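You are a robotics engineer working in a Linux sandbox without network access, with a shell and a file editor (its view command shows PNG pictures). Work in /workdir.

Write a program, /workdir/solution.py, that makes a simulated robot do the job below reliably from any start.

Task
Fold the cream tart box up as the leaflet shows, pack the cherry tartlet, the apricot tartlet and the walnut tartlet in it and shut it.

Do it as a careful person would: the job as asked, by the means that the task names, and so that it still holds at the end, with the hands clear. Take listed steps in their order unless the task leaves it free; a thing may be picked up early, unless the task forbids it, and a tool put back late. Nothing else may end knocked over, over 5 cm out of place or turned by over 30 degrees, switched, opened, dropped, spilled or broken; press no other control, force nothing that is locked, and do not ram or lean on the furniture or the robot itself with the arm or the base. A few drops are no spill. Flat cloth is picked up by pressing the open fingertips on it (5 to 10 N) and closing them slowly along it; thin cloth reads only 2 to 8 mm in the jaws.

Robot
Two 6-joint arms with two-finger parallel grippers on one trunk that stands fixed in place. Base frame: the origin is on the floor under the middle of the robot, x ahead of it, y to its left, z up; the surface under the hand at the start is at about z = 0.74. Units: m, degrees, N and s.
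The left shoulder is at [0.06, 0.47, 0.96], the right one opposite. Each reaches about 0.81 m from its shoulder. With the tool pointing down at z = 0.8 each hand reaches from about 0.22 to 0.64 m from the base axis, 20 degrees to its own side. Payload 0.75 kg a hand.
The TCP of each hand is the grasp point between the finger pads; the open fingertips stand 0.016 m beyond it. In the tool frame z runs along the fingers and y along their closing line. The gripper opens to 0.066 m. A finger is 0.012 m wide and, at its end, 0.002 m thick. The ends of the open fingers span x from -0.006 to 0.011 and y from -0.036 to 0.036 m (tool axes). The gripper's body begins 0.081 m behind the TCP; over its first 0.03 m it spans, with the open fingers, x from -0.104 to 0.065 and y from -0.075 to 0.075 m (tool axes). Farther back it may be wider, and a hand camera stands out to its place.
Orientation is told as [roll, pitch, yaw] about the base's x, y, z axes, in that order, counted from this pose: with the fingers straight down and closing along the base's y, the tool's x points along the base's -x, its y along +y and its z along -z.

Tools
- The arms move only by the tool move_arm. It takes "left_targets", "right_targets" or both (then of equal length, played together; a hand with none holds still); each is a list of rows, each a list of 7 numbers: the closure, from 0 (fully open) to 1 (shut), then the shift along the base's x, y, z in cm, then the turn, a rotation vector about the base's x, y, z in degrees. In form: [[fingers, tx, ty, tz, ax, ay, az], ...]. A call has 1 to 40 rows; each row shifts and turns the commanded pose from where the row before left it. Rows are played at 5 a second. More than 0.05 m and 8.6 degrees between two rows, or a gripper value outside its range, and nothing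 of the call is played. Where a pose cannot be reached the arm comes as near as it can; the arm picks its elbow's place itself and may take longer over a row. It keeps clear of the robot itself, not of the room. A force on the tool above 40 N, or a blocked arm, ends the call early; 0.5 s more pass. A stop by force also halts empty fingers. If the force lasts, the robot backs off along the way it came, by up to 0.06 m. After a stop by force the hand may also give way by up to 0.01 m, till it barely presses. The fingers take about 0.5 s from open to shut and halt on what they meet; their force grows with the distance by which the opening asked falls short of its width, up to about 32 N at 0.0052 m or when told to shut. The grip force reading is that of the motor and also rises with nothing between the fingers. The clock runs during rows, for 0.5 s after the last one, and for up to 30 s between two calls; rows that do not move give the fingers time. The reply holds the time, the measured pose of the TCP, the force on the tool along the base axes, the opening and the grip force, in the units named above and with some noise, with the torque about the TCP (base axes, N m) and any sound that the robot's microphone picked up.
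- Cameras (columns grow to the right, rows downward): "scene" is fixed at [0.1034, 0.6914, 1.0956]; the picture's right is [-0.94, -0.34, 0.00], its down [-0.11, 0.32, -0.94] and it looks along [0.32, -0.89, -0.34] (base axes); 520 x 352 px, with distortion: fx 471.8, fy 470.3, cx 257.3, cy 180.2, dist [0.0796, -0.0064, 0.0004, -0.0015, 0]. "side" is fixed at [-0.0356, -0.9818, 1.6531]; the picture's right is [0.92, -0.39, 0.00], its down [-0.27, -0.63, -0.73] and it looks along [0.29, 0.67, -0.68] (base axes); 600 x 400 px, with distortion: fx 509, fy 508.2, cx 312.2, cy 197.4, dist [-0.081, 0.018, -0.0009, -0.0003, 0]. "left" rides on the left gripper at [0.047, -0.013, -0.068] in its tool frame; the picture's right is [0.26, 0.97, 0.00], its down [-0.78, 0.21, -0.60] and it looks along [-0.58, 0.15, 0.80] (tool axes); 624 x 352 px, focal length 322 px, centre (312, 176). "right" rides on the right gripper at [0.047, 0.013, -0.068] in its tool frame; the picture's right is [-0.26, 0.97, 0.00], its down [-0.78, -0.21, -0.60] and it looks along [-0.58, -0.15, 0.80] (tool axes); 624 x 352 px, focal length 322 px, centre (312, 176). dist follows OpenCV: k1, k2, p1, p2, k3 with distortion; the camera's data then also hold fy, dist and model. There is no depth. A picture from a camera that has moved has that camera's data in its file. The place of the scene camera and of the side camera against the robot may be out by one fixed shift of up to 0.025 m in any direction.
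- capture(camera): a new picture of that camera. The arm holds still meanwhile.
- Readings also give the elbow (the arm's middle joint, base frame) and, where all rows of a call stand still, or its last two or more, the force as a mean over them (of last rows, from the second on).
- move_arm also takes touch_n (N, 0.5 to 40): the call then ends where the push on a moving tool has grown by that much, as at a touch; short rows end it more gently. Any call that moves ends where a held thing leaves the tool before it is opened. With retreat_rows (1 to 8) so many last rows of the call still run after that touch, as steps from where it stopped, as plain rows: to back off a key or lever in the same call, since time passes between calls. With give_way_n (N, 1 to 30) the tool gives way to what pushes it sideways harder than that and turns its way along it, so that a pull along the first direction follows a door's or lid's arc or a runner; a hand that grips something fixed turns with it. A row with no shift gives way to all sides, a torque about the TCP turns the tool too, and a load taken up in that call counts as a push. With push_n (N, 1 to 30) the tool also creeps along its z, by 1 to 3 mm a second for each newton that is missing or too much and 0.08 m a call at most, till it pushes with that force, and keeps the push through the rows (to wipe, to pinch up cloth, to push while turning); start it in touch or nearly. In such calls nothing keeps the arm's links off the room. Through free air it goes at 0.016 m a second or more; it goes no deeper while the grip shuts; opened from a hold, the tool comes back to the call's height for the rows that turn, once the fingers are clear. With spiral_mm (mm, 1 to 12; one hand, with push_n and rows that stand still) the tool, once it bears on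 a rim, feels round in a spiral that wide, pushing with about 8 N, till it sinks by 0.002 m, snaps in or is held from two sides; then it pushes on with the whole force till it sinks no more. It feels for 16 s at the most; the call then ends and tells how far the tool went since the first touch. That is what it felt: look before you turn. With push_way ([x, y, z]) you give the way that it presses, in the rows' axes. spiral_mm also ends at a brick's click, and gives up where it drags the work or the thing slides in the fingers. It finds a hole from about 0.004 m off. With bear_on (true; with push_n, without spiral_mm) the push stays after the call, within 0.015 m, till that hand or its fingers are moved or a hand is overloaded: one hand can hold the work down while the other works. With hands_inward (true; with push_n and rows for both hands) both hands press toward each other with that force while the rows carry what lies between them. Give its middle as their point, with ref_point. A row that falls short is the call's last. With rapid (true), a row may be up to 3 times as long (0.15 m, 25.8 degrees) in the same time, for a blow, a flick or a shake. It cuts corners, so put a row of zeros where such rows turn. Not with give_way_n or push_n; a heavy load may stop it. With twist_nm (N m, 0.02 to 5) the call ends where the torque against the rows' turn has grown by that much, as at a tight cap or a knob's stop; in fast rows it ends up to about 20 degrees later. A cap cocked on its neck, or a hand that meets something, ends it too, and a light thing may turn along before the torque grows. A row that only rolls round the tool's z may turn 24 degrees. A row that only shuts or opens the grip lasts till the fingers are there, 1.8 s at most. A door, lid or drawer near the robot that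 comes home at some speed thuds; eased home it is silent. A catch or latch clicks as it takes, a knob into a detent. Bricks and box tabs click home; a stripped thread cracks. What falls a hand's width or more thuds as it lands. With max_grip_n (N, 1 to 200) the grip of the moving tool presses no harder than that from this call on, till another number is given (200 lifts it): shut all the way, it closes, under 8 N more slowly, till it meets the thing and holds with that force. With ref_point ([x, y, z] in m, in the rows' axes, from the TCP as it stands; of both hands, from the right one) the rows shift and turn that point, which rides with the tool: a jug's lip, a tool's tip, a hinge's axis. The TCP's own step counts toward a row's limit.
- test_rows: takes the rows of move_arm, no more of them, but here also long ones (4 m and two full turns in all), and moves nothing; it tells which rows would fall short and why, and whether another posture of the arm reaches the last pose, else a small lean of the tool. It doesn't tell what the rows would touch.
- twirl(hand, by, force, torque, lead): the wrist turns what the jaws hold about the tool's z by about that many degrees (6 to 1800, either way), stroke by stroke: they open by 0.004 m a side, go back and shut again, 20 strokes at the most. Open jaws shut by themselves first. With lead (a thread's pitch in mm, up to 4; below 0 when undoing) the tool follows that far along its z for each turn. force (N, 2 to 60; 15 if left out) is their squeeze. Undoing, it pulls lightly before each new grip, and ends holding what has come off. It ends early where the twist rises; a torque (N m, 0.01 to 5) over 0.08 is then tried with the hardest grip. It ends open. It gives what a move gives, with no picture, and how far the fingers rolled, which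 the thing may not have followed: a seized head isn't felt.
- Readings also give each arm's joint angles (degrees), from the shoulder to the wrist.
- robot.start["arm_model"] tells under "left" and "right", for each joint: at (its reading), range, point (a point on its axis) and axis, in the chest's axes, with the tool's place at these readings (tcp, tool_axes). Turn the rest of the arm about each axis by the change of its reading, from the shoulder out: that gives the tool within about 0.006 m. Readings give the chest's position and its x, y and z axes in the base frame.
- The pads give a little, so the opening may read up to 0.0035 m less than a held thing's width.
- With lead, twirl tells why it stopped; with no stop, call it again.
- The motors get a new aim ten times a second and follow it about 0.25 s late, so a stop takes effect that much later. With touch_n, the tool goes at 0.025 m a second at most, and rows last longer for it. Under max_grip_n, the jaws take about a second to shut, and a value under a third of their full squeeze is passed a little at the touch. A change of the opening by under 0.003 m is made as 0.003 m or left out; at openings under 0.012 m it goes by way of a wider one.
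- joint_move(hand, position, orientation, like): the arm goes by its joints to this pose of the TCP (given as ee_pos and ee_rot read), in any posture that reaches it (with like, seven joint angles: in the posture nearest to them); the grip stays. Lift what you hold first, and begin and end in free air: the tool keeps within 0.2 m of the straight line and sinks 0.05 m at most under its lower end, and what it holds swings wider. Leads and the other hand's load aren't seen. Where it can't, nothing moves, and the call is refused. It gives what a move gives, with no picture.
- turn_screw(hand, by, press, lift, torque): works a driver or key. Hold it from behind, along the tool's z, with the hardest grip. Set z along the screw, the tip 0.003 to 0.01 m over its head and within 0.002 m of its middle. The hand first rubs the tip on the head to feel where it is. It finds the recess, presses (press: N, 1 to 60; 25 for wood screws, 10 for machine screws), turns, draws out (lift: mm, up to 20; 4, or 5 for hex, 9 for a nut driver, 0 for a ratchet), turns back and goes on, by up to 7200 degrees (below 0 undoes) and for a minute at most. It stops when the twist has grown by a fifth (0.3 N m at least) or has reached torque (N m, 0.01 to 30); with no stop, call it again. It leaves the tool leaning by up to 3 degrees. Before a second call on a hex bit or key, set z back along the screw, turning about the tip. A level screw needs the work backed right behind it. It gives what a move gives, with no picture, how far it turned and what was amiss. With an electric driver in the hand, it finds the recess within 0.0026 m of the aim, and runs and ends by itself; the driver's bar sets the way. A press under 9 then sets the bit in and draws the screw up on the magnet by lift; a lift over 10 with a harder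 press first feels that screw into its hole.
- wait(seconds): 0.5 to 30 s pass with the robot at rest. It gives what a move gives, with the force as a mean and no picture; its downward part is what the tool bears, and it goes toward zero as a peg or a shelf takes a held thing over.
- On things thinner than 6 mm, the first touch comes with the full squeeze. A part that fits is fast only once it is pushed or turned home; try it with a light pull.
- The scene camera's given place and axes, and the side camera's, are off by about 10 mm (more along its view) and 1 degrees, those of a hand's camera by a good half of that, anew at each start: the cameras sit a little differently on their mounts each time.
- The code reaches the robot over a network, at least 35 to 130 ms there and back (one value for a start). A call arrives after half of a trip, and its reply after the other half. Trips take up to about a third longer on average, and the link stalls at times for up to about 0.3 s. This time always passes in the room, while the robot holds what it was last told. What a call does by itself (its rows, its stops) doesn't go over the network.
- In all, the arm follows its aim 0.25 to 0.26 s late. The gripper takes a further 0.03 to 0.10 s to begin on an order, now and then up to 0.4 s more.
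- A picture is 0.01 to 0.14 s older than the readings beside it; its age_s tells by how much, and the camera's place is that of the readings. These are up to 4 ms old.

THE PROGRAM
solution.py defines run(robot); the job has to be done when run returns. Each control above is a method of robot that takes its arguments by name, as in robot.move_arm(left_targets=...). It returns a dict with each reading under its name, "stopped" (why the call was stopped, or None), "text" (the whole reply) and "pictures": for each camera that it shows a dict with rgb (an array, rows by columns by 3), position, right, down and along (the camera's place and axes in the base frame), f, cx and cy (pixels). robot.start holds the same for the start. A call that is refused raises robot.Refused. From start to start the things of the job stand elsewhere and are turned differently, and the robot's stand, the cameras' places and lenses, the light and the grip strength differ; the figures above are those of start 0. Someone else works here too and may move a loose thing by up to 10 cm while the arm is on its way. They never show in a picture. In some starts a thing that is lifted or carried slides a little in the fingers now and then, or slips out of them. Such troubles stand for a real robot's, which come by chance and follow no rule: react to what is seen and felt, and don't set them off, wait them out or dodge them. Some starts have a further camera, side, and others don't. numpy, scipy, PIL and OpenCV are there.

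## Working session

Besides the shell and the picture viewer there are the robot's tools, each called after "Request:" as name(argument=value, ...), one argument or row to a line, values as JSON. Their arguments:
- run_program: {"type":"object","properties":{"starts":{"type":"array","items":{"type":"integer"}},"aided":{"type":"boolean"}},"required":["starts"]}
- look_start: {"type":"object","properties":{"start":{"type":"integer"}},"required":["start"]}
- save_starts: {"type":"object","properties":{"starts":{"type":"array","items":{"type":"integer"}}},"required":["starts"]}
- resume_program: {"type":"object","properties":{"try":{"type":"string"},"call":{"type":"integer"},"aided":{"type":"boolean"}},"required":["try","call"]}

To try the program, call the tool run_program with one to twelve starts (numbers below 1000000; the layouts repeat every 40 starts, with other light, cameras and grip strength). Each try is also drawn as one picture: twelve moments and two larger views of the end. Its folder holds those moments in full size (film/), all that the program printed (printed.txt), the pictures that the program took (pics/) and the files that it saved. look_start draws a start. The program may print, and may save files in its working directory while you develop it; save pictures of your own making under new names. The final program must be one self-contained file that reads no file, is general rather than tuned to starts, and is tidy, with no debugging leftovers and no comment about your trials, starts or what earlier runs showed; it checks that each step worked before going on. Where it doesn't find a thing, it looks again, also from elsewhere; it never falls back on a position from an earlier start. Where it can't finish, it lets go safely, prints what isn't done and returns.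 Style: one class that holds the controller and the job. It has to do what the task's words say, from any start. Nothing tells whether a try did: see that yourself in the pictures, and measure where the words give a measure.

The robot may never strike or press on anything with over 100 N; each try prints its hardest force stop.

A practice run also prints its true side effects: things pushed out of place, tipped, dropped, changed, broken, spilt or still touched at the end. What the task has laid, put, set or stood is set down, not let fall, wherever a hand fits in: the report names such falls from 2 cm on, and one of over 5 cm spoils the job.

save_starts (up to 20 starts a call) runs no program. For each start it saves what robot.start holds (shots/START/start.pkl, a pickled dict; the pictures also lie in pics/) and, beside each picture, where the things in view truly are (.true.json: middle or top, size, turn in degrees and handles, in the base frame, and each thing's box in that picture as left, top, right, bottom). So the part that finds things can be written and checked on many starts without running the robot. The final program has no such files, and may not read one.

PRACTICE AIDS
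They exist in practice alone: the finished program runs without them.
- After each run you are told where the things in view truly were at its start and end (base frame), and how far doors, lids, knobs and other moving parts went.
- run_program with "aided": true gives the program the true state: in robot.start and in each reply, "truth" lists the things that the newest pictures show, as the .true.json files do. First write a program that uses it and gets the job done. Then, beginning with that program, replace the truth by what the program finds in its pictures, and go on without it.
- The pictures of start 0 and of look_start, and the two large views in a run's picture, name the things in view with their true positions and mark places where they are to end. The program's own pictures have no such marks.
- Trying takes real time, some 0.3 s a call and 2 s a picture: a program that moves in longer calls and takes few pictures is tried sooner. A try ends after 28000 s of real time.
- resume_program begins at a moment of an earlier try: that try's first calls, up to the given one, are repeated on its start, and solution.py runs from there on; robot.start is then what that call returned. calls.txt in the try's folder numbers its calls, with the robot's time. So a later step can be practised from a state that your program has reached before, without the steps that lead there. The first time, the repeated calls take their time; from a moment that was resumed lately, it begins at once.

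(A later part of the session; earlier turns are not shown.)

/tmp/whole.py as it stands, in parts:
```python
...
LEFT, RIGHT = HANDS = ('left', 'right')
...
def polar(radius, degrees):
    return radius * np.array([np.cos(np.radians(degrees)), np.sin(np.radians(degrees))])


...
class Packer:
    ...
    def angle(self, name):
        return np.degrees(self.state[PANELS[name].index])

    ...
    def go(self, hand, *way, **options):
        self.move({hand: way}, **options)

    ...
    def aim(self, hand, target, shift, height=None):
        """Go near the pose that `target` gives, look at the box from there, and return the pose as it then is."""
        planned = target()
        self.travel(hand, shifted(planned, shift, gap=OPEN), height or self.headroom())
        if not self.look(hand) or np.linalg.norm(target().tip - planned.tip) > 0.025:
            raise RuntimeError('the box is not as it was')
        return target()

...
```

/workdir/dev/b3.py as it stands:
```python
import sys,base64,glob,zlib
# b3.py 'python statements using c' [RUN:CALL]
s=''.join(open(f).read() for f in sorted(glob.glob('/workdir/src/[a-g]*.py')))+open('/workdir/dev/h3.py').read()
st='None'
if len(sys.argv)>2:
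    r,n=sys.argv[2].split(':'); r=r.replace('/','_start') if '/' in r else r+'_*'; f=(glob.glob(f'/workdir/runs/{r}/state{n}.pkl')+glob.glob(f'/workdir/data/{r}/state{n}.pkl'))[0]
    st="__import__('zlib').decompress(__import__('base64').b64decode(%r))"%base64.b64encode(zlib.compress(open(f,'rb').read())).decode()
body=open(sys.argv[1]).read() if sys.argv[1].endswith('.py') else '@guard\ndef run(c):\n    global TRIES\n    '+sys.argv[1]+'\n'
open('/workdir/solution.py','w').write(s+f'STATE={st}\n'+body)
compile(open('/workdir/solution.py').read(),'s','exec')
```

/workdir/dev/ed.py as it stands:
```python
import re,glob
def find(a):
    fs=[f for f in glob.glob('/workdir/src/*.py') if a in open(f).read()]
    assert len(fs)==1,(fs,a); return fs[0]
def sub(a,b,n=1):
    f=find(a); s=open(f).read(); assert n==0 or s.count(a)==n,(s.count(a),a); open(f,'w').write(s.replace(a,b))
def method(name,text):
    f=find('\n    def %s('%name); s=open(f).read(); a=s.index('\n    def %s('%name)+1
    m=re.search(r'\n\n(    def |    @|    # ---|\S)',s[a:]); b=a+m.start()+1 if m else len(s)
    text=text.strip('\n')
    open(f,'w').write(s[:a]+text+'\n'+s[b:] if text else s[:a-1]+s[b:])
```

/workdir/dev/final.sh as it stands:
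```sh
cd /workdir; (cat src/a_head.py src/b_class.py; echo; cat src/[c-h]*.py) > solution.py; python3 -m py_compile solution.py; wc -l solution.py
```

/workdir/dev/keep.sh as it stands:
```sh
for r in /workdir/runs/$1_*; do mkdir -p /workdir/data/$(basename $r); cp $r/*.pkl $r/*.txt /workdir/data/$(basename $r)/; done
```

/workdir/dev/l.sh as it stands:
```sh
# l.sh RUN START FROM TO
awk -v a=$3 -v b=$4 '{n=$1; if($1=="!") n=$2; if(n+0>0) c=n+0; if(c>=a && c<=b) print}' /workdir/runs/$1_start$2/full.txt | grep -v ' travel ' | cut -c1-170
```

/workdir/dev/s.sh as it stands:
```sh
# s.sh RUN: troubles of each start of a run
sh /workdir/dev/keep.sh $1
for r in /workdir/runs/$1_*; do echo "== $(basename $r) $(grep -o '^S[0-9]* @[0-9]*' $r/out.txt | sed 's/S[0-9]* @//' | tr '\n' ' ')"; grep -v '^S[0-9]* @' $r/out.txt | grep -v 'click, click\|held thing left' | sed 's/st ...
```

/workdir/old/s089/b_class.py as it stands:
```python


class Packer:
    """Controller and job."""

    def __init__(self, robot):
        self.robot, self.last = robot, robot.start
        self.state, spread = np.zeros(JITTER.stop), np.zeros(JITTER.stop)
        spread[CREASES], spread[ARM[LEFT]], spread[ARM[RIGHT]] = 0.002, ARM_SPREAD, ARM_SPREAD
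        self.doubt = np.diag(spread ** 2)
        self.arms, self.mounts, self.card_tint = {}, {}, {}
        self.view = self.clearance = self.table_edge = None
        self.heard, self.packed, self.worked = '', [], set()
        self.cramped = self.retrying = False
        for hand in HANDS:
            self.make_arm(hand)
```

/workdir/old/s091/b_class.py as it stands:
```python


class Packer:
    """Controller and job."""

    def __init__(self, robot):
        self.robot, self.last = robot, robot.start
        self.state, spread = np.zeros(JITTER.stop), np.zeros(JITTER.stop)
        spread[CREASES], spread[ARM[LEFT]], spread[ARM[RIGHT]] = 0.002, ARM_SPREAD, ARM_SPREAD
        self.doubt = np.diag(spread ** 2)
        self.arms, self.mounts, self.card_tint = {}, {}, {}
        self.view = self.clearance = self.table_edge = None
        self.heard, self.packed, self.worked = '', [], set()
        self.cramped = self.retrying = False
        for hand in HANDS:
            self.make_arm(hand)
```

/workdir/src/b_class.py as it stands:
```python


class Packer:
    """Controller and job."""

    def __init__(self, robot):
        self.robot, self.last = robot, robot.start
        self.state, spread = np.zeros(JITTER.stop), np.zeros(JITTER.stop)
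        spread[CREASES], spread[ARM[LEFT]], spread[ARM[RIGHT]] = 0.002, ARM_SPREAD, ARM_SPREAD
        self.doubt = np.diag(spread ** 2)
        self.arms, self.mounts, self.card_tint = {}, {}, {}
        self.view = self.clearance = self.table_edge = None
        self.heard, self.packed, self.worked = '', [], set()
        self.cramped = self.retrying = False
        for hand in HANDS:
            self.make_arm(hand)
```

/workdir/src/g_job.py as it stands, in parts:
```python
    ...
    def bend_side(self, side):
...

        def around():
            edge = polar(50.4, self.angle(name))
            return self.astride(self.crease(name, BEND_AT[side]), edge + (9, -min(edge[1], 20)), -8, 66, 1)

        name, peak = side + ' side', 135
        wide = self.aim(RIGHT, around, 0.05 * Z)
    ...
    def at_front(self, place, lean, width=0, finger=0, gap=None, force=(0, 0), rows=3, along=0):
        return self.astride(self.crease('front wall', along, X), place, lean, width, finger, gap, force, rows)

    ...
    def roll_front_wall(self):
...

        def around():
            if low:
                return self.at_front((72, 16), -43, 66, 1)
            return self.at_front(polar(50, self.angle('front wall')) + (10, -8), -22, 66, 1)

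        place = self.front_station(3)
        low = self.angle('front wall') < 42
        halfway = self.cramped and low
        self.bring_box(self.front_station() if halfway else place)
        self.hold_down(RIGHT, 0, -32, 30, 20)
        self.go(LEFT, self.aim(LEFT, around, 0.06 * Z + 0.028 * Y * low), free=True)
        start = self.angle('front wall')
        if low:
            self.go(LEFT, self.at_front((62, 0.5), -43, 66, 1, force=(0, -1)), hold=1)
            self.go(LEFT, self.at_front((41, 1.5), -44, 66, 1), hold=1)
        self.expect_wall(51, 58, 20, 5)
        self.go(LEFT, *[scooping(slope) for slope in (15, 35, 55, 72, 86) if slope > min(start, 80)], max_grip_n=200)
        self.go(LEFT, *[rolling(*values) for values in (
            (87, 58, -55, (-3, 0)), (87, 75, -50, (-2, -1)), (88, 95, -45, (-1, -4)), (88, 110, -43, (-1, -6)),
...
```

```bash
cd /workdir && python3 dev/b3.py 'TRIES=3; c.job(8)' && grep -l "" runs/0[7-9]*_start{4,44,84,124}/out.txt 2>/dev/null; grep -h "^S[4-8] " runs/074_start4/out.txt | cut -c1-150
```

```text
runs/072_start4/out.txt
runs/074_start4/out.txt
runs/076_start4/out.txt
S4 @147 t376 [354 -239 1] err[1 1 0] nfe=87 nbe=87
S5 @166 t424 [311 -215 0] err[-1 -2 0] FW=33
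S6 @187 t481 [313 -166 0] err[-1 1 0] FW=9(+5) WT=56
S7 @243 t620 [304 -127 0] err[-2 0 0] FW=90 WT=76(+4) IW=103(-4) fs=89 ffe=90 ns=89 nfe=90
S8 @251 t634 [304 -127 0] err[-1 -1 0] WT=83(-3) IW=96(+3)
```

Request:
run_program(
  starts=[204],
  aided=true,
)

```text
start 204: the program ran to its end; ended at 615 s after 243 calls; force stops 0; side effects: none; picture: runs/092_start204/film.png
truly, at the start (base frame, m): cream tart box middle [0.335, -0.226, 0.741], turned -178.0 degrees; cherry tartlet middle [0.405, 0.057, 0.754], turned -30.0 degrees; cream tart box inside top [0.335, -0.228, 0.743], turned -178.0 degrees; apricot tartlet middle [0.449, 0.126, 0.754], turned 10.0 degrees; walnut tartlet middle [0.492, 0.196, 0.754], turned 50.0 degrees; black baking tray middle [0.449, 0.126, 0.746], turned -30.0 degrees; cream tart box inner wall middle [0.329, -0.053, 0.741], turned to 0.0 degrees (shut 90.0, open 0.0); cream tart box left side middle [0.457, -0.222, 0.741], turned to 0.0 degrees (shut 90.0, open 0.0); cream tart box wall top middle [0.33, -0.081, 0.741], turned to -0.0 degrees (shut 90.0, open 0.0); cream tart box back wall middle [0.339, -0.343, 0.741], turned to -0.0 degrees (shut 90.0, open 0.0); cream tart box front wall middle [0.331, -0.109, 0.741], turned to -0.0 degrees (shut 90.0, open 0.0); cream tart box right side middle [0.212, -0.23, 0.741], turned to 0.0 degrees (shut 90.0, open 0.0); cream tart box left back ear middle [0.461, -0.338, 0.741], turned to 0.0 degrees (shut 90.0, open 0.0); cream tart box left front ear middle [0.453, -0.104, 0.741], turned to -0.0 degrees (shut 90.0, open 0.0); cream tart box right back ear middle [0.216, -0.346, 0.741], turned to 0.0 degrees (shut 90.0, open 0.0); cream tart box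 right front ear middle [0.208, -0.113, 0.741], turned to -0.0 degrees (shut 90.0, open 0.0)
truly, at the end (base frame, m): cream tart box middle [0.316, -0.129, 0.742], turned -179.0 degrees; cherry tartlet middle [0.405, 0.057, 0.754], turned -30.0 degrees; cream tart box inside top [0.316, -0.13, 0.743], turned -179.0 degrees; apricot tartlet middle [0.449, 0.126, 0.754], turned 10.0 degrees; walnut tartlet middle [0.492, 0.196, 0.754], turned 50.0 degrees; cream tart box inner wall middle [0.314, -0.005, 0.802], turned to 21.5 degrees (shut 90.0, open 0.0); cream tart box wall top middle [0.314, 0.003, 0.776], turned to 49.3 degrees (shut 90.0, open 0.0); cream tart box right front ear middle [0.242, -0.04, 0.771], turned to 85.9 degrees (shut 90.0, open 0.0); cream tart box front wall middle [0.314, -0.017, 0.757], turned to 37.9 degrees (shut 90.0, open 0.0); cream tart box left front ear middle [0.387, -0.037, 0.771], turned to 86.2 degrees (shut 90.0, open 0.0); cream tart box right back ear middle [0.243, -0.22, 0.771], turned to 86.9 degrees (shut 90.0, open 0.0); cream tart box left back ear middle [0.391, -0.217, 0.771], turned to 87.0 degrees (shut 90.0, open 0.0); cream tart box back wall middle [0.318, -0.245, 0.742], turned to -0.0 degrees (shut 90.0, open 0.0); cream tart box lid middle [0.319, -0.357, 0.741], turned to -0.0 degrees (shut 90.0, open 0.0); cream tart box right lid wing middle [0.207, -0.362, 0.742], turned to 0.4 degrees (shut 90.0, open 0.0); black baking tray middle [0.449, 0.126, 0.746], turned -30.0 degrees
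truly, parts that move: cream tart box inner wall turns from 90 (shut) to 0 (open) degrees: 0 at the start, 0 to 47.6 on the way, 21.5 at the end; cream tart box left side turns from 90 (shut) to 0 (open) degrees: 0 at the start, 0 to 136 on the way, 80.5 at the end; cream tart box wall top turns from 90 (shut) to 0 (open) degrees: -0 at the start, -0.1 to 100.1 on the way, 49.3 at the end; cream tart box back wall turns from 90 (shut) to 0 (open) degrees: -0 at the start, -0.4 to 1.2 on the way, -0 at the end; cream tart box front wall turns from 90 (shut) to 0 (open) degrees: -0 at the start, -3.3 to 90.5 on the way, 37.9 at the end; cream tart box right side turns from 90 (shut) to 0 (open) degrees: 0 at the start, 0 to 135.7 on the way, 80.4 at the end; cream tart box left back ear turns from 90 (shut) to 0 (open) degrees: 0 at the start, -2.2 to 147.8 on the way, 87 at the end; cream tart box left front ear turns from 90 (shut) to 0 (open) degrees: -0 at the start, -2.1 to 146.6 on the way, 86.2 at the end
```

```bash
cd /workdir && sh dev/s.sh 092; sh dev/l.sh 092 204 17 28; sh dev/l.sh 092 204 128 222 | grep -v "settle\|come_down"; echo; sh dev/l.sh 074 4 187 243 | grep -v "settle\|come_down\|held thing"
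```

```text
== 092_start204 17 50 76 100 127 146 167 
GAVE UP 243 could not roll the inner wall over [316 -129 1] err[-2 0 0] FW=38 WT=49(+7) IW=22(-7)
S0 @17 t35 [335 -226 2] err[-1 0 0] 
19 LOOK r  125/125 [-1.4 0.3 -0.1] 
20 come_down r [-1 -61 14] e [-1 -1 1] F [1 0 2] g 66.0 | [1 0 0]   
21 drag_blan r [-2 -61 4] e [-2 -1 1] F [6 -1 11] g 66.0 | [16 -6 0]   
22 lift_off r [-1 -60 54] e [1 1 1] F [0 1 -2] g 66.0 | [15 -7 0]   
24 LOOK r  190/209 [0 -0.1 0] 
26 LOOK r  70/73 [-0.1 1 0.1] 
27 come_down r [128 -115 10] e [-2 -1 -3] F [-1 0 2] g 46.9 | [0 -1 0]   
28 settle r [132 -113 14] e [1 1 1] F [0 -1 -4] g 46.9 | [0 -1 0]   
130 LOOK r  70/71 [0.2 0.1 -0.1] 
131 take_far_ r [92 31 24] e [-1 1 -2] F [1 2 2] g 59.8 | [0 0 0]   
132 grip_card r [95 31 29] e [2 1 4] F [-2 -1 -2] g 4.1 | [-7 -1 1]   
133 carry_box r [63 57 30] e [4 -3 5] F [6 3 1] g 1.7 | [-38 27 0]   
135 LOOK l  84/92 [-1.6 0.8 0.1] 
136 start_fro l [21 197 45] e [1 1 -1] F [1 0 2] g 50.0 | [1 -1 0]   
137 start_fro r [102 31 72] e [0 -1 3] F [1 0 -3] g 1.7 | [-3 4 0] 7 fs=69 
138 start_fro l [19 152 43] e [-1 -1 1] F [-2 5 3] g 50.0 | [-3 5 0] 7  
139 start_fro r [100 31 30] e [1 -1 5] F [-3 -3 18] g 2.0 | [-3 0 0] 2 FW=14 WT=7 IW=6 fs=80 
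140 start_fro l [19 105 96] e [-1 0 -1] F [-4 8 0] g 50.3 | [-3 0 0] 1 FW=64 
142 start_fro l [20 201 62] e [0 0 1] F [3 -4 -4] g 50.0 | [-3 0 0]  FW=34 WT=1 IW=1 fs=79 
143 let_go r [105 31 66] e [-1 -1 1] F [-1 0 -3] g 29.9 | [-3 0 0]   
146 LOOK l  234/265 [0.2 -0.6 -0.1] fs+2~0
S5 @146 t374 [311 -217 0] err[0 -1 0] FW=34
149 LOOK r  64/67 [0.8 -0.4 0] fs+2~0
150 take_far_ r [95 30 25] e [1 0 0] F [1 0 1] g 59.8 | [-1 0 0]   
151 grip_card r [93 30 26] e [-1 0 1] F [5 4 -1] g 2.0 | [-8 0 1]   
152 carry_box r [99 96 26] e [-1 -2 0] F [-5 -6 1] g 2.0 | [0 60 4]   
153 let_go r [101 30 67] e [0 -1 2] F [1 0 -3] g 29.9 | [-8 0 0]   
155 LOOK r  202/205 [-0.8 -1.2 0.1] 
157 LOOK l  103/112 [-0.7 -1 0.2] 
158 crease_wa l [47 146 56] e [2 -1 1] F [-3 4 2] g 43.9 | [1 1 0]   
160 crease_wa r [-5 119 30] e [0 -1 1] F [-2 -3 2] g 0.0 | [1 1 0]   
161 crease_wa r [-5 125 3] e [0 -1 -1] F [-1 0 22] g 0.0 | [1 1 0]  FW=0 WT=29 IW=13 
161 crease_wa l [46 150 35] e [1 -3 2] F [-1 5 0] g 44.5 | [1 1 0]   
162 crease_wa l [46 117 47] e [1 -1 0] F [-2 8 4] g 44.2 | [1 1 0]  WT=97 IW=11 
164 crease_wa l [44 166 69] e [-1 -1 1] F [3 -4 -3] g 43.9 | [1 1 0]  WT=58 IW=1 
165 lift_off r [-2 126 76] e [3 0 2] F [0 -1 -4] g 0.0 | [0 1 0]  FW=10 
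167 LOOK r  118/122 [-0.5 -1.5 0.3] FW+5~3 WT-3~2
S6 @167 t431 [311 -157 4] err[-1 -2 0] FW=10(+5) WT=58(-3)
169 LOOK r  65/65 [-2.1 -1.8 0.3] 
170 hold_down r [-1 -31 83] e [-1 1 -1] F [1 -1 2] g 0.0 | [2 2 0]   
173 hold_down r [2 -33 3] e [2 -1 -1] F [-3 -2 23] g 0.0 | [2 1 0]   
175 LOOK l  150/164 [-1.6 -1.5 0.3] FW+2~1
176 roll_fron l [0 140 41] e [0 0 1] F [-2 3 3] g 66.0 | [2 1 0]   
177 roll_fron l [0 129 23] e [0 0 -1] F [-1 4 3] g 66.0 | [2 1 0]   
178 roll_fron l [2 109 26] e [2 0 0] F [-1 6 3] g 66.0 | [2 1 0]  FW=13 
179 roll_fron l [0 77 67] e [0 0 -2] F [-2 8 1] g 66.0 | [2 0 0]  FW=84 WT=56 ffe=91 nfe=91 
  ! 180 stopped in row 24 (left hand): the held thing left the tool; the commanded pose is now the  
182 roll_fron l [5 76 19] e [5 -2 1] F [1 3 6] g 34.3 | [3 0 0]  FW=90 WT=97 IW=40 fs=90 ns=90 
184 roll_fron l [1 140 40] e [1 0 0] F [1 -4 -4] g 65.6 | [3 0 0]  FW=26 WT=55 IW=19 fs=81 ffe=87 ns=80 nfe=86 
185 lift_off l [1 140 109] e [1 1 -1] F [-1 0 -3] g 65.6 | [3 0 0]  FW=40 WT=50 IW=17 
186 lift_off r [1 -33 104] e [2 -1 0] F [0 -1 -4] g 0.0 | [1 -1 0]   
189 LOOK l  262/282 [-1.9 -0.2 0.2] WT+6~2 IW-5~3
192 LOOK r  69/70 [-1.2 0.2 0.2] WT+6~2 IW-6~3
193 take_far_ r [92 28 23] e [-1 -2 -2] F [-1 -1 1] g 59.8 | [1 0 0]   
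194 grip_card r [98 32 28] e [4 2 3] F [-2 -1 0] g 2.0 | [-3 -1 0]   
195 carry_box r [113 54 28] e [4 -2 3] F [-7 -6 6] g 1.7 | [10 29 -4]   
196 let_go r [104 33 65] e [3 -1 1] F [0 -1 -4] g 29.9 | [-3 0 1]   
198 LOOK r  199/207 [-0.8 0.3 -0.2] WT+6~2 IW-7~2
200 LOOK r  61/62 [-1.9 -0.6 -0.1] WT+6~2 IW-7~2
201 hold_down r [-2 -32 83] e [-2 0 -1] F [1 1 2] g 0.0 | [2 1 0]   
204 hold_down r [2 -33 2] e [2 -1 -2] F [-3 -3 24] g 0.0 | [2 1 0]   
206 LOOK l  82/87 [-1.7 -0.3 -0.1] WT+5~2 IW-7~2
207 roll_fron l [1 138 41] e [1 -2 1] F [-2 4 3] g 65.6 | [2 0 0]  FW=44 WT=59 IW=19 
208 roll_fron l [2 129 27] e [2 -1 2] F [-3 4 6] g 65.6 | [2 0 0]  WT=84 IW=26 
209 roll_fron l [2 108 29] e [2 -1 3] F [-4 6 5] g 65.6 | [2 0 0]  FW=67 WT=82 fs=84 ffe=118 ns=84 nfe=117 
210 roll_fron l [-2 76 69] e [-2 -1 0] F [-2 6 3] g 66.0 | [2 0 0]  FW=85 WT=54 IW=20 fs=81 ffe=93 ns=80 nfe=94 
  ! 211 stopped in row 15 (left hand): the held thing left the tool; the commanded pose is now the  
213 roll_fron l [1 78 18] e [1 -1 0] F [-1 4 4] g 34.3 | [2 0 0]  FW=88 WT=96 IW=44 fs=90 ffe=90 ns=90 nfe=90 
215 roll_fron l [1 141 38] e [1 1 -2] F [3 -4 -4] g 66.0 | [2 0 0]  FW=25 WT=54 IW=21 fs=81 ffe=87 ns=80 nfe=86 
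216 lift_off l [0 140 109] e [0 1 -1] F [0 0 -4] g 65.6 | [2 0 0]  FW=40 WT=49 IW=18 
217 lift_off r [0 -34 104] e [0 -1 0] F [-1 0 -4] g 0.0 | [1 0 0]   
220 LOOK l  280/299 [-0.8 -0.3 0.1] WT+7~2 IW-6~3
222 LOOK r  61/61 [-1.3 -1.1 0.1] WT+7~2 IW-7~3

187 LOOK r  132/135 [-1.3 0.8 0.2] FW+5~2 WT-3~2
S6 @187 t481 [313 -166 0] err[-1 1 0] FW=9(+5) WT=56
189 LOOK r  58/58 [-2.5 -0.1 0.3] FW+3~1
190 hold_down r [0 -32 83] e [0 0 -1] F [0 0 2] g 0.0 | [2 0 0]  
192 hold_down r [0 -33 2] e [0 -1 -2] F [-5 0 23] g 0.0 | [2 0 0]  
194 LOOK l  87/92 [-2 0.2 0.3] FW+3~1 WT-2~2 fbe+7~2
195 roll_fron l [2 138 41] e [2 -1 1] F [-2 5 3] g 65.7 | [2 0 0]  
196 roll_fron l [3 130 22] e [3 1 -1] F [-3 7 4] g 65.5 | [2 0 0]  
197 roll_fron l [0 108 23] e [0 0 -1] F [-2 5 2] g 65.7 | [2 0 0]  
198 roll_fron l [-1 77 68] e [-1 -1 -1] F [-3 9 1] g 66.1 | [2 0 0]  FW=84 ffe=91 nfe=91
201 roll_fron l [3 77 19] e [3 -2 1] F [0 3 5] g 33.8 | [2 0 0]  FW=88 WT=96 IW=43 fs=90 ns=90 nfe=90
203 roll_fron l [-3 99 44] e [-3 -1 -3] F [-4 7 0] g 66.1 | [2 0 0]  FW=50 WT=57 IW=22 fs=80 ffe=87 ns=80 nfe=87
204 lift_off l [1 102 115] e [1 2 -1] F [-1 -1 -4] g 66.1 | [2 0 0]  
205 lift_off r [0 -32 104] e [1 0 0] F [0 1 -3] g 0.0 | [1 0 0]  
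208 LOOK l  180/210 [1.9 -2.7 -0.5] WT-3~3 IW+13~6 fs+3~1 fbe+6~2 ns+6~2
211 LOOK r  53/56 [0.7 -0.5 -0.3] WT-2~3 IW+3~3 fbe+6~2 ns+7~2
212 take_far_ r [92 29 24] e [-1 -1 -1] F [0 1 2] g 33.7 | [-1 1 0]  
213 grip_card r [95 32 26] e [2 2 1] F [0 -1 1] g 2.0 | [-6 1 0]  
214 carry_box r [93 70 27] e [2 -1 1] F [-5 -5 0] g 2.0 | [-8 41 0]  
215 let_go r [101 34 67] e [1 1 3] F [-1 0 -3] g 29.9 | [-6 2 0]  
217 LOOK r  215/226 [-0.3 -0.3 0.1] IW+2~3
219 LOOK r  59/59 [-0.9 -0.7 0.1] 
220 hold_down r [-1 -34 82] e [-1 -2 -2] F [0 -1 1] g 0.0 | [1 1 0]  
222 hold_down r [0 -34 2] e [0 -2 -2] F [-4 -4 25] g 0.0 | [1 1 0]  
224 LOOK l  61/61 [-1.4 -1.1 0.1] 
225 roll_fron l [2 105 43] e [2 3 -1] F [-1 -1 2] g 66.1 | [1 1 0]  
226 roll_fron l [-1 77 69] e [-1 -1 0] F [-2 9 2] g 66.1 | [1 1 0]  FW=86 WT=52 ffe=96 nfe=96
231 roll_fron l [0 78 15] e [0 -1 -2] F [0 4 4] g 34.4 | [1 1 0]  FW=88 WT=89 IW=54 fs=89 ffe=90 ns=89 nfe=90
233 roll_fron l [1 83 16] e [1 -4 -1] F [-3 4 1] g 20.3 | [1 1 0]  WT=94 IW=67
234 lock_wall l [1 85 18] e [1 -1 -3] F [-2 8 -1] g 15.5 | [1 1 0]  WT=78 IW=91
235 lock_wall l [0 88 19] e [0 2 -8] F [1 -3 -9] g 8.3 | [1 1 0]  FW=90 WT=71 IW=109
236 lock_wall l [0 88 18] e [0 0 -1] F [2 -3 8] g 8.3 | [1 1 0]  
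237 lock_wall l [1 86 8] e [1 1 -2] F [-3 7 2] g 19.3 | [1 1 0]  WT=70
238 lock_wall l [1 88 7] e [1 0 -2] F [-2 7 1] g 8.3 | [1 1 0]  WT=74 IW=106
239 lock_wall l [0 89 71] e [0 1 -1] F [-1 -1 -2] g 30.2 | [1 1 0]  WT=76 IW=103
240 lift_off r [0 -33 104] e [-1 -2 0] F [0 0 -3] g 0.0 | [1 0 0]  
243 LOOK l  164/182 [-1.5 -0.4 0.3] WT+4~2 IW-4~2 ffe-3~3 nfe-3~3
S7 @243 t620 [304 -127 0] err[-2 0 0] FW=90 WT=76(+4) IW=103(-4) fs=89 ffe=90 ns=89 nfe=90
```

```bash
cd /workdir && PYTHONPATH=dev python3 - <<'E'
from ed import *
sub('''        def around():
            if low:
                return self.at_front((72, 16), -43, 66, 1)
            return self.at_front(polar(50, self.angle('front wall')) + (10, -8), -22, 66, 1)
''','''        def before():
            return self.at_front((72, 16), -43, 66, 1)

        def around():
            return self.at_front(polar(50, self.angle('front wall')) + (10, -8), -22, 66, 1)
''')
sub("halfway = self.cramped and low\n","halfway = self.cramped and self.angle('front wall') < 28\n")
sub("self.go(LEFT, self.aim(LEFT, around, 0.06 * Z + 0.028 * Y * low), free=True)","self.go(LEFT, self.aim(LEFT, before if low else around, 0.06 * Z + 0.028 * Y * low), free=True)")
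E
diff old/s091/g_job.py src/g_job.py
for d in runs/0[7-9][0-9]_start*; do a=$(grep -h '^S6 @' $d/out.txt 2>/dev/null | head -1 | sed 's/S6 @\([0-9]*\).*/\1/'); b=$(grep -h '^S7 @' $d/out.txt 2>/dev/null| head -1 | sed 's/S7 @\([0-9]*\).*/\1/'); y=$(grep -h '^S6 @' $d/out.txt 2>/dev/null| head -1 | awk '{print $5}'); if [ -n "$a" ] && [ -n "$b" ]; then if [ $((b-a)) -gt 42 ] || [ $y -lt -125 ]; then echo -n "${d#*/}:$((b-a)):y$y "; fi; fi; done; echo
python3 dev/b3.py 'c.job()' 092/204:167
```

```text
241a242,244
>         def before():
>             return self.at_front((72, 16), -43, 66, 1)
> 
243,244d245
<             if low:
<                 return self.at_front((72, 16), -43, 66, 1)
249c250
<         halfway = self.cramped and low
---
>         halfway = self.cramped and self.angle('front wall') < 28
252c253
<         self.go(LEFT, self.aim(LEFT, around, 0.06 * Z + 0.028 * Y * low), free=True)
---
>         self.go(LEFT, self.aim(LEFT, before if low else around, 0.06 * Z + 0.028 * Y * low), free=True)
071_start8:116:y-126 074_start14:59:y-174 074_start4:56:y-166 079_start15:78:y-160 079_start20:39:y-132 079_start24:61:y-120 079_start30:66:y-136 081_start58:51:y-114 081_start61:43:y-126 083_start25:45:y-140 083_start26:47:y-118 083_start34:47:y-141 087_start29:49:y-140 088_start35:51:y-116 088_start36:38:y-128 088_start37:38:y-140 088_start39:49:y-125 090_start109:40:y-140 090_start114:45:y-139 
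```

Request:
resume_program(
  try="092_start204",
  call=167,
  aided=true,
)

```text
start 204: the program ran to its end; ended at 929 s after 200 calls; force stops 0; side effects: none; picture: runs/093_start204/film.png
truly, at the start (base frame, m): cream tart box middle [0.335, -0.226, 0.741], turned -178.0 degrees; cherry tartlet middle [0.405, 0.057, 0.754], turned -30.0 degrees; cream tart box inside top [0.335, -0.228, 0.743], turned -178.0 degrees; apricot tartlet middle [0.449, 0.126, 0.754], turned 10.0 degrees; walnut tartlet middle [0.492, 0.196, 0.754], turned 50.0 degrees; black baking tray middle [0.449, 0.126, 0.746], turned -30.0 degrees; cream tart box inner wall middle [0.329, -0.053, 0.741], turned to 0.0 degrees (shut 90.0, open 0.0); cream tart box left side middle [0.457, -0.222, 0.741], turned to 0.0 degrees (shut 90.0, open 0.0); cream tart box wall top middle [0.33, -0.081, 0.741], turned to -0.0 degrees (shut 90.0, open 0.0); cream tart box back wall middle [0.339, -0.343, 0.741], turned to -0.0 degrees (shut 90.0, open 0.0); cream tart box front wall middle [0.331, -0.109, 0.741], turned to -0.0 degrees (shut 90.0, open 0.0); cream tart box right side middle [0.212, -0.23, 0.741], turned to 0.0 degrees (shut 90.0, open 0.0); cream tart box left back ear middle [0.461, -0.338, 0.741], turned to 0.0 degrees (shut 90.0, open 0.0); cream tart box left front ear middle [0.453, -0.104, 0.741], turned to -0.0 degrees (shut 90.0, open 0.0); cream tart box right back ear middle [0.216, -0.346, 0.741], turned to 0.0 degrees (shut 90.0, open 0.0); cream tart box right front ear middle [0.208, -0.113, 0.741], turned to -0.0 degrees (shut 90.0, open 0.0)
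truly, at the end (base frame, m): cream tart box middle [0.318, -0.113, 0.741], turned -172.0 degrees; cherry tartlet middle [0.281, -0.142, 0.752], turned -50.0 degrees; cream tart box inside top [0.318, -0.115, 0.743], turned -172.0 degrees; apricot tartlet middle [0.356, -0.123, 0.752], turned -10.0 degrees; walnut tartlet middle [0.306, -0.071, 0.752], turned 17.0 degrees; cream tart box back wall middle [0.331, -0.205, 0.767], turned to 88.4 degrees (shut 90.0, open 0.0); cream tart box right back ear middle [0.262, -0.21, 0.767], turned to 90.7 degrees (shut 90.0, open 0.0); cream tart box lid middle [0.319, -0.12, 0.788], turned to 93.8 degrees (shut 90.0, open 0.0); cream tart box left back ear middle [0.399, -0.19, 0.767], turned to 90.7 degrees (shut 90.0, open 0.0); cream tart box right lid wing middle [0.226, -0.131, 0.769], turned to 87.9 degrees (shut 90.0, open 0.0); cream tart box right side middle [0.221, -0.128, 0.767], turned to 89.6 degrees (shut 90.0, open 0.0); cream tart box left lid wing middle [0.411, -0.103, 0.769], turned to 87.9 degrees (shut 90.0, open 0.0); cream tart box left side middle [0.414, -0.099, 0.767], turned to 89.6 degrees (shut 90.0, open 0.0); cream tart box wall top middle [0.305, -0.026, 0.792], turned to 84.0 degrees (shut 90.0, open 0.0); black baking tray middle [0.449, 0.126, 0.746], turned -30.0 degrees; cream tart box lid flap middle [0.306, -0.034, 0.764], turned to 86.1 degrees (shut 90.0, open 0.0)
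truly, parts that move: cream tart box inner wall turns from 90 (shut) to 0 (open) degrees: 0 at the start, 0 to 108.7 on the way, 95.1 at the end; cream tart box left side turns from 90 (shut) to 0 (open) degrees: 0 at the start, 0 to 136 on the way, 89.6 at the end; cream tart box wall top turns from 90 (shut) to 0 (open) degrees: -0 at the start, -0.1 to 100.1 on the way, 84 at the end; cream tart box back wall turns from 90 (shut) to 0 (open) degrees: -0 at the start, -1.5 to 90.5 on the way, 88.4 at the end; cream tart box front wall turns from 90 (shut) to 0 (open) degrees: -0 at the start, -3.3 to 90.5 on the way, 89.5 at the end; cream tart box right side turns from 90 (shut) to 0 (open) degrees: 0 at the start, 0 to 135.7 on the way, 89.6 at the end; cream tart box left back ear turns from 90 (shut) to 0 (open) degrees: 0 at the start, -2.2 to 147.8 on the way, 90.7 at the end; cream tart box left front ear turns from 90 (shut) to 0 (open) degrees: -0 at the start, -2.1 to 146.6 on the way, 89.6 at the end
```

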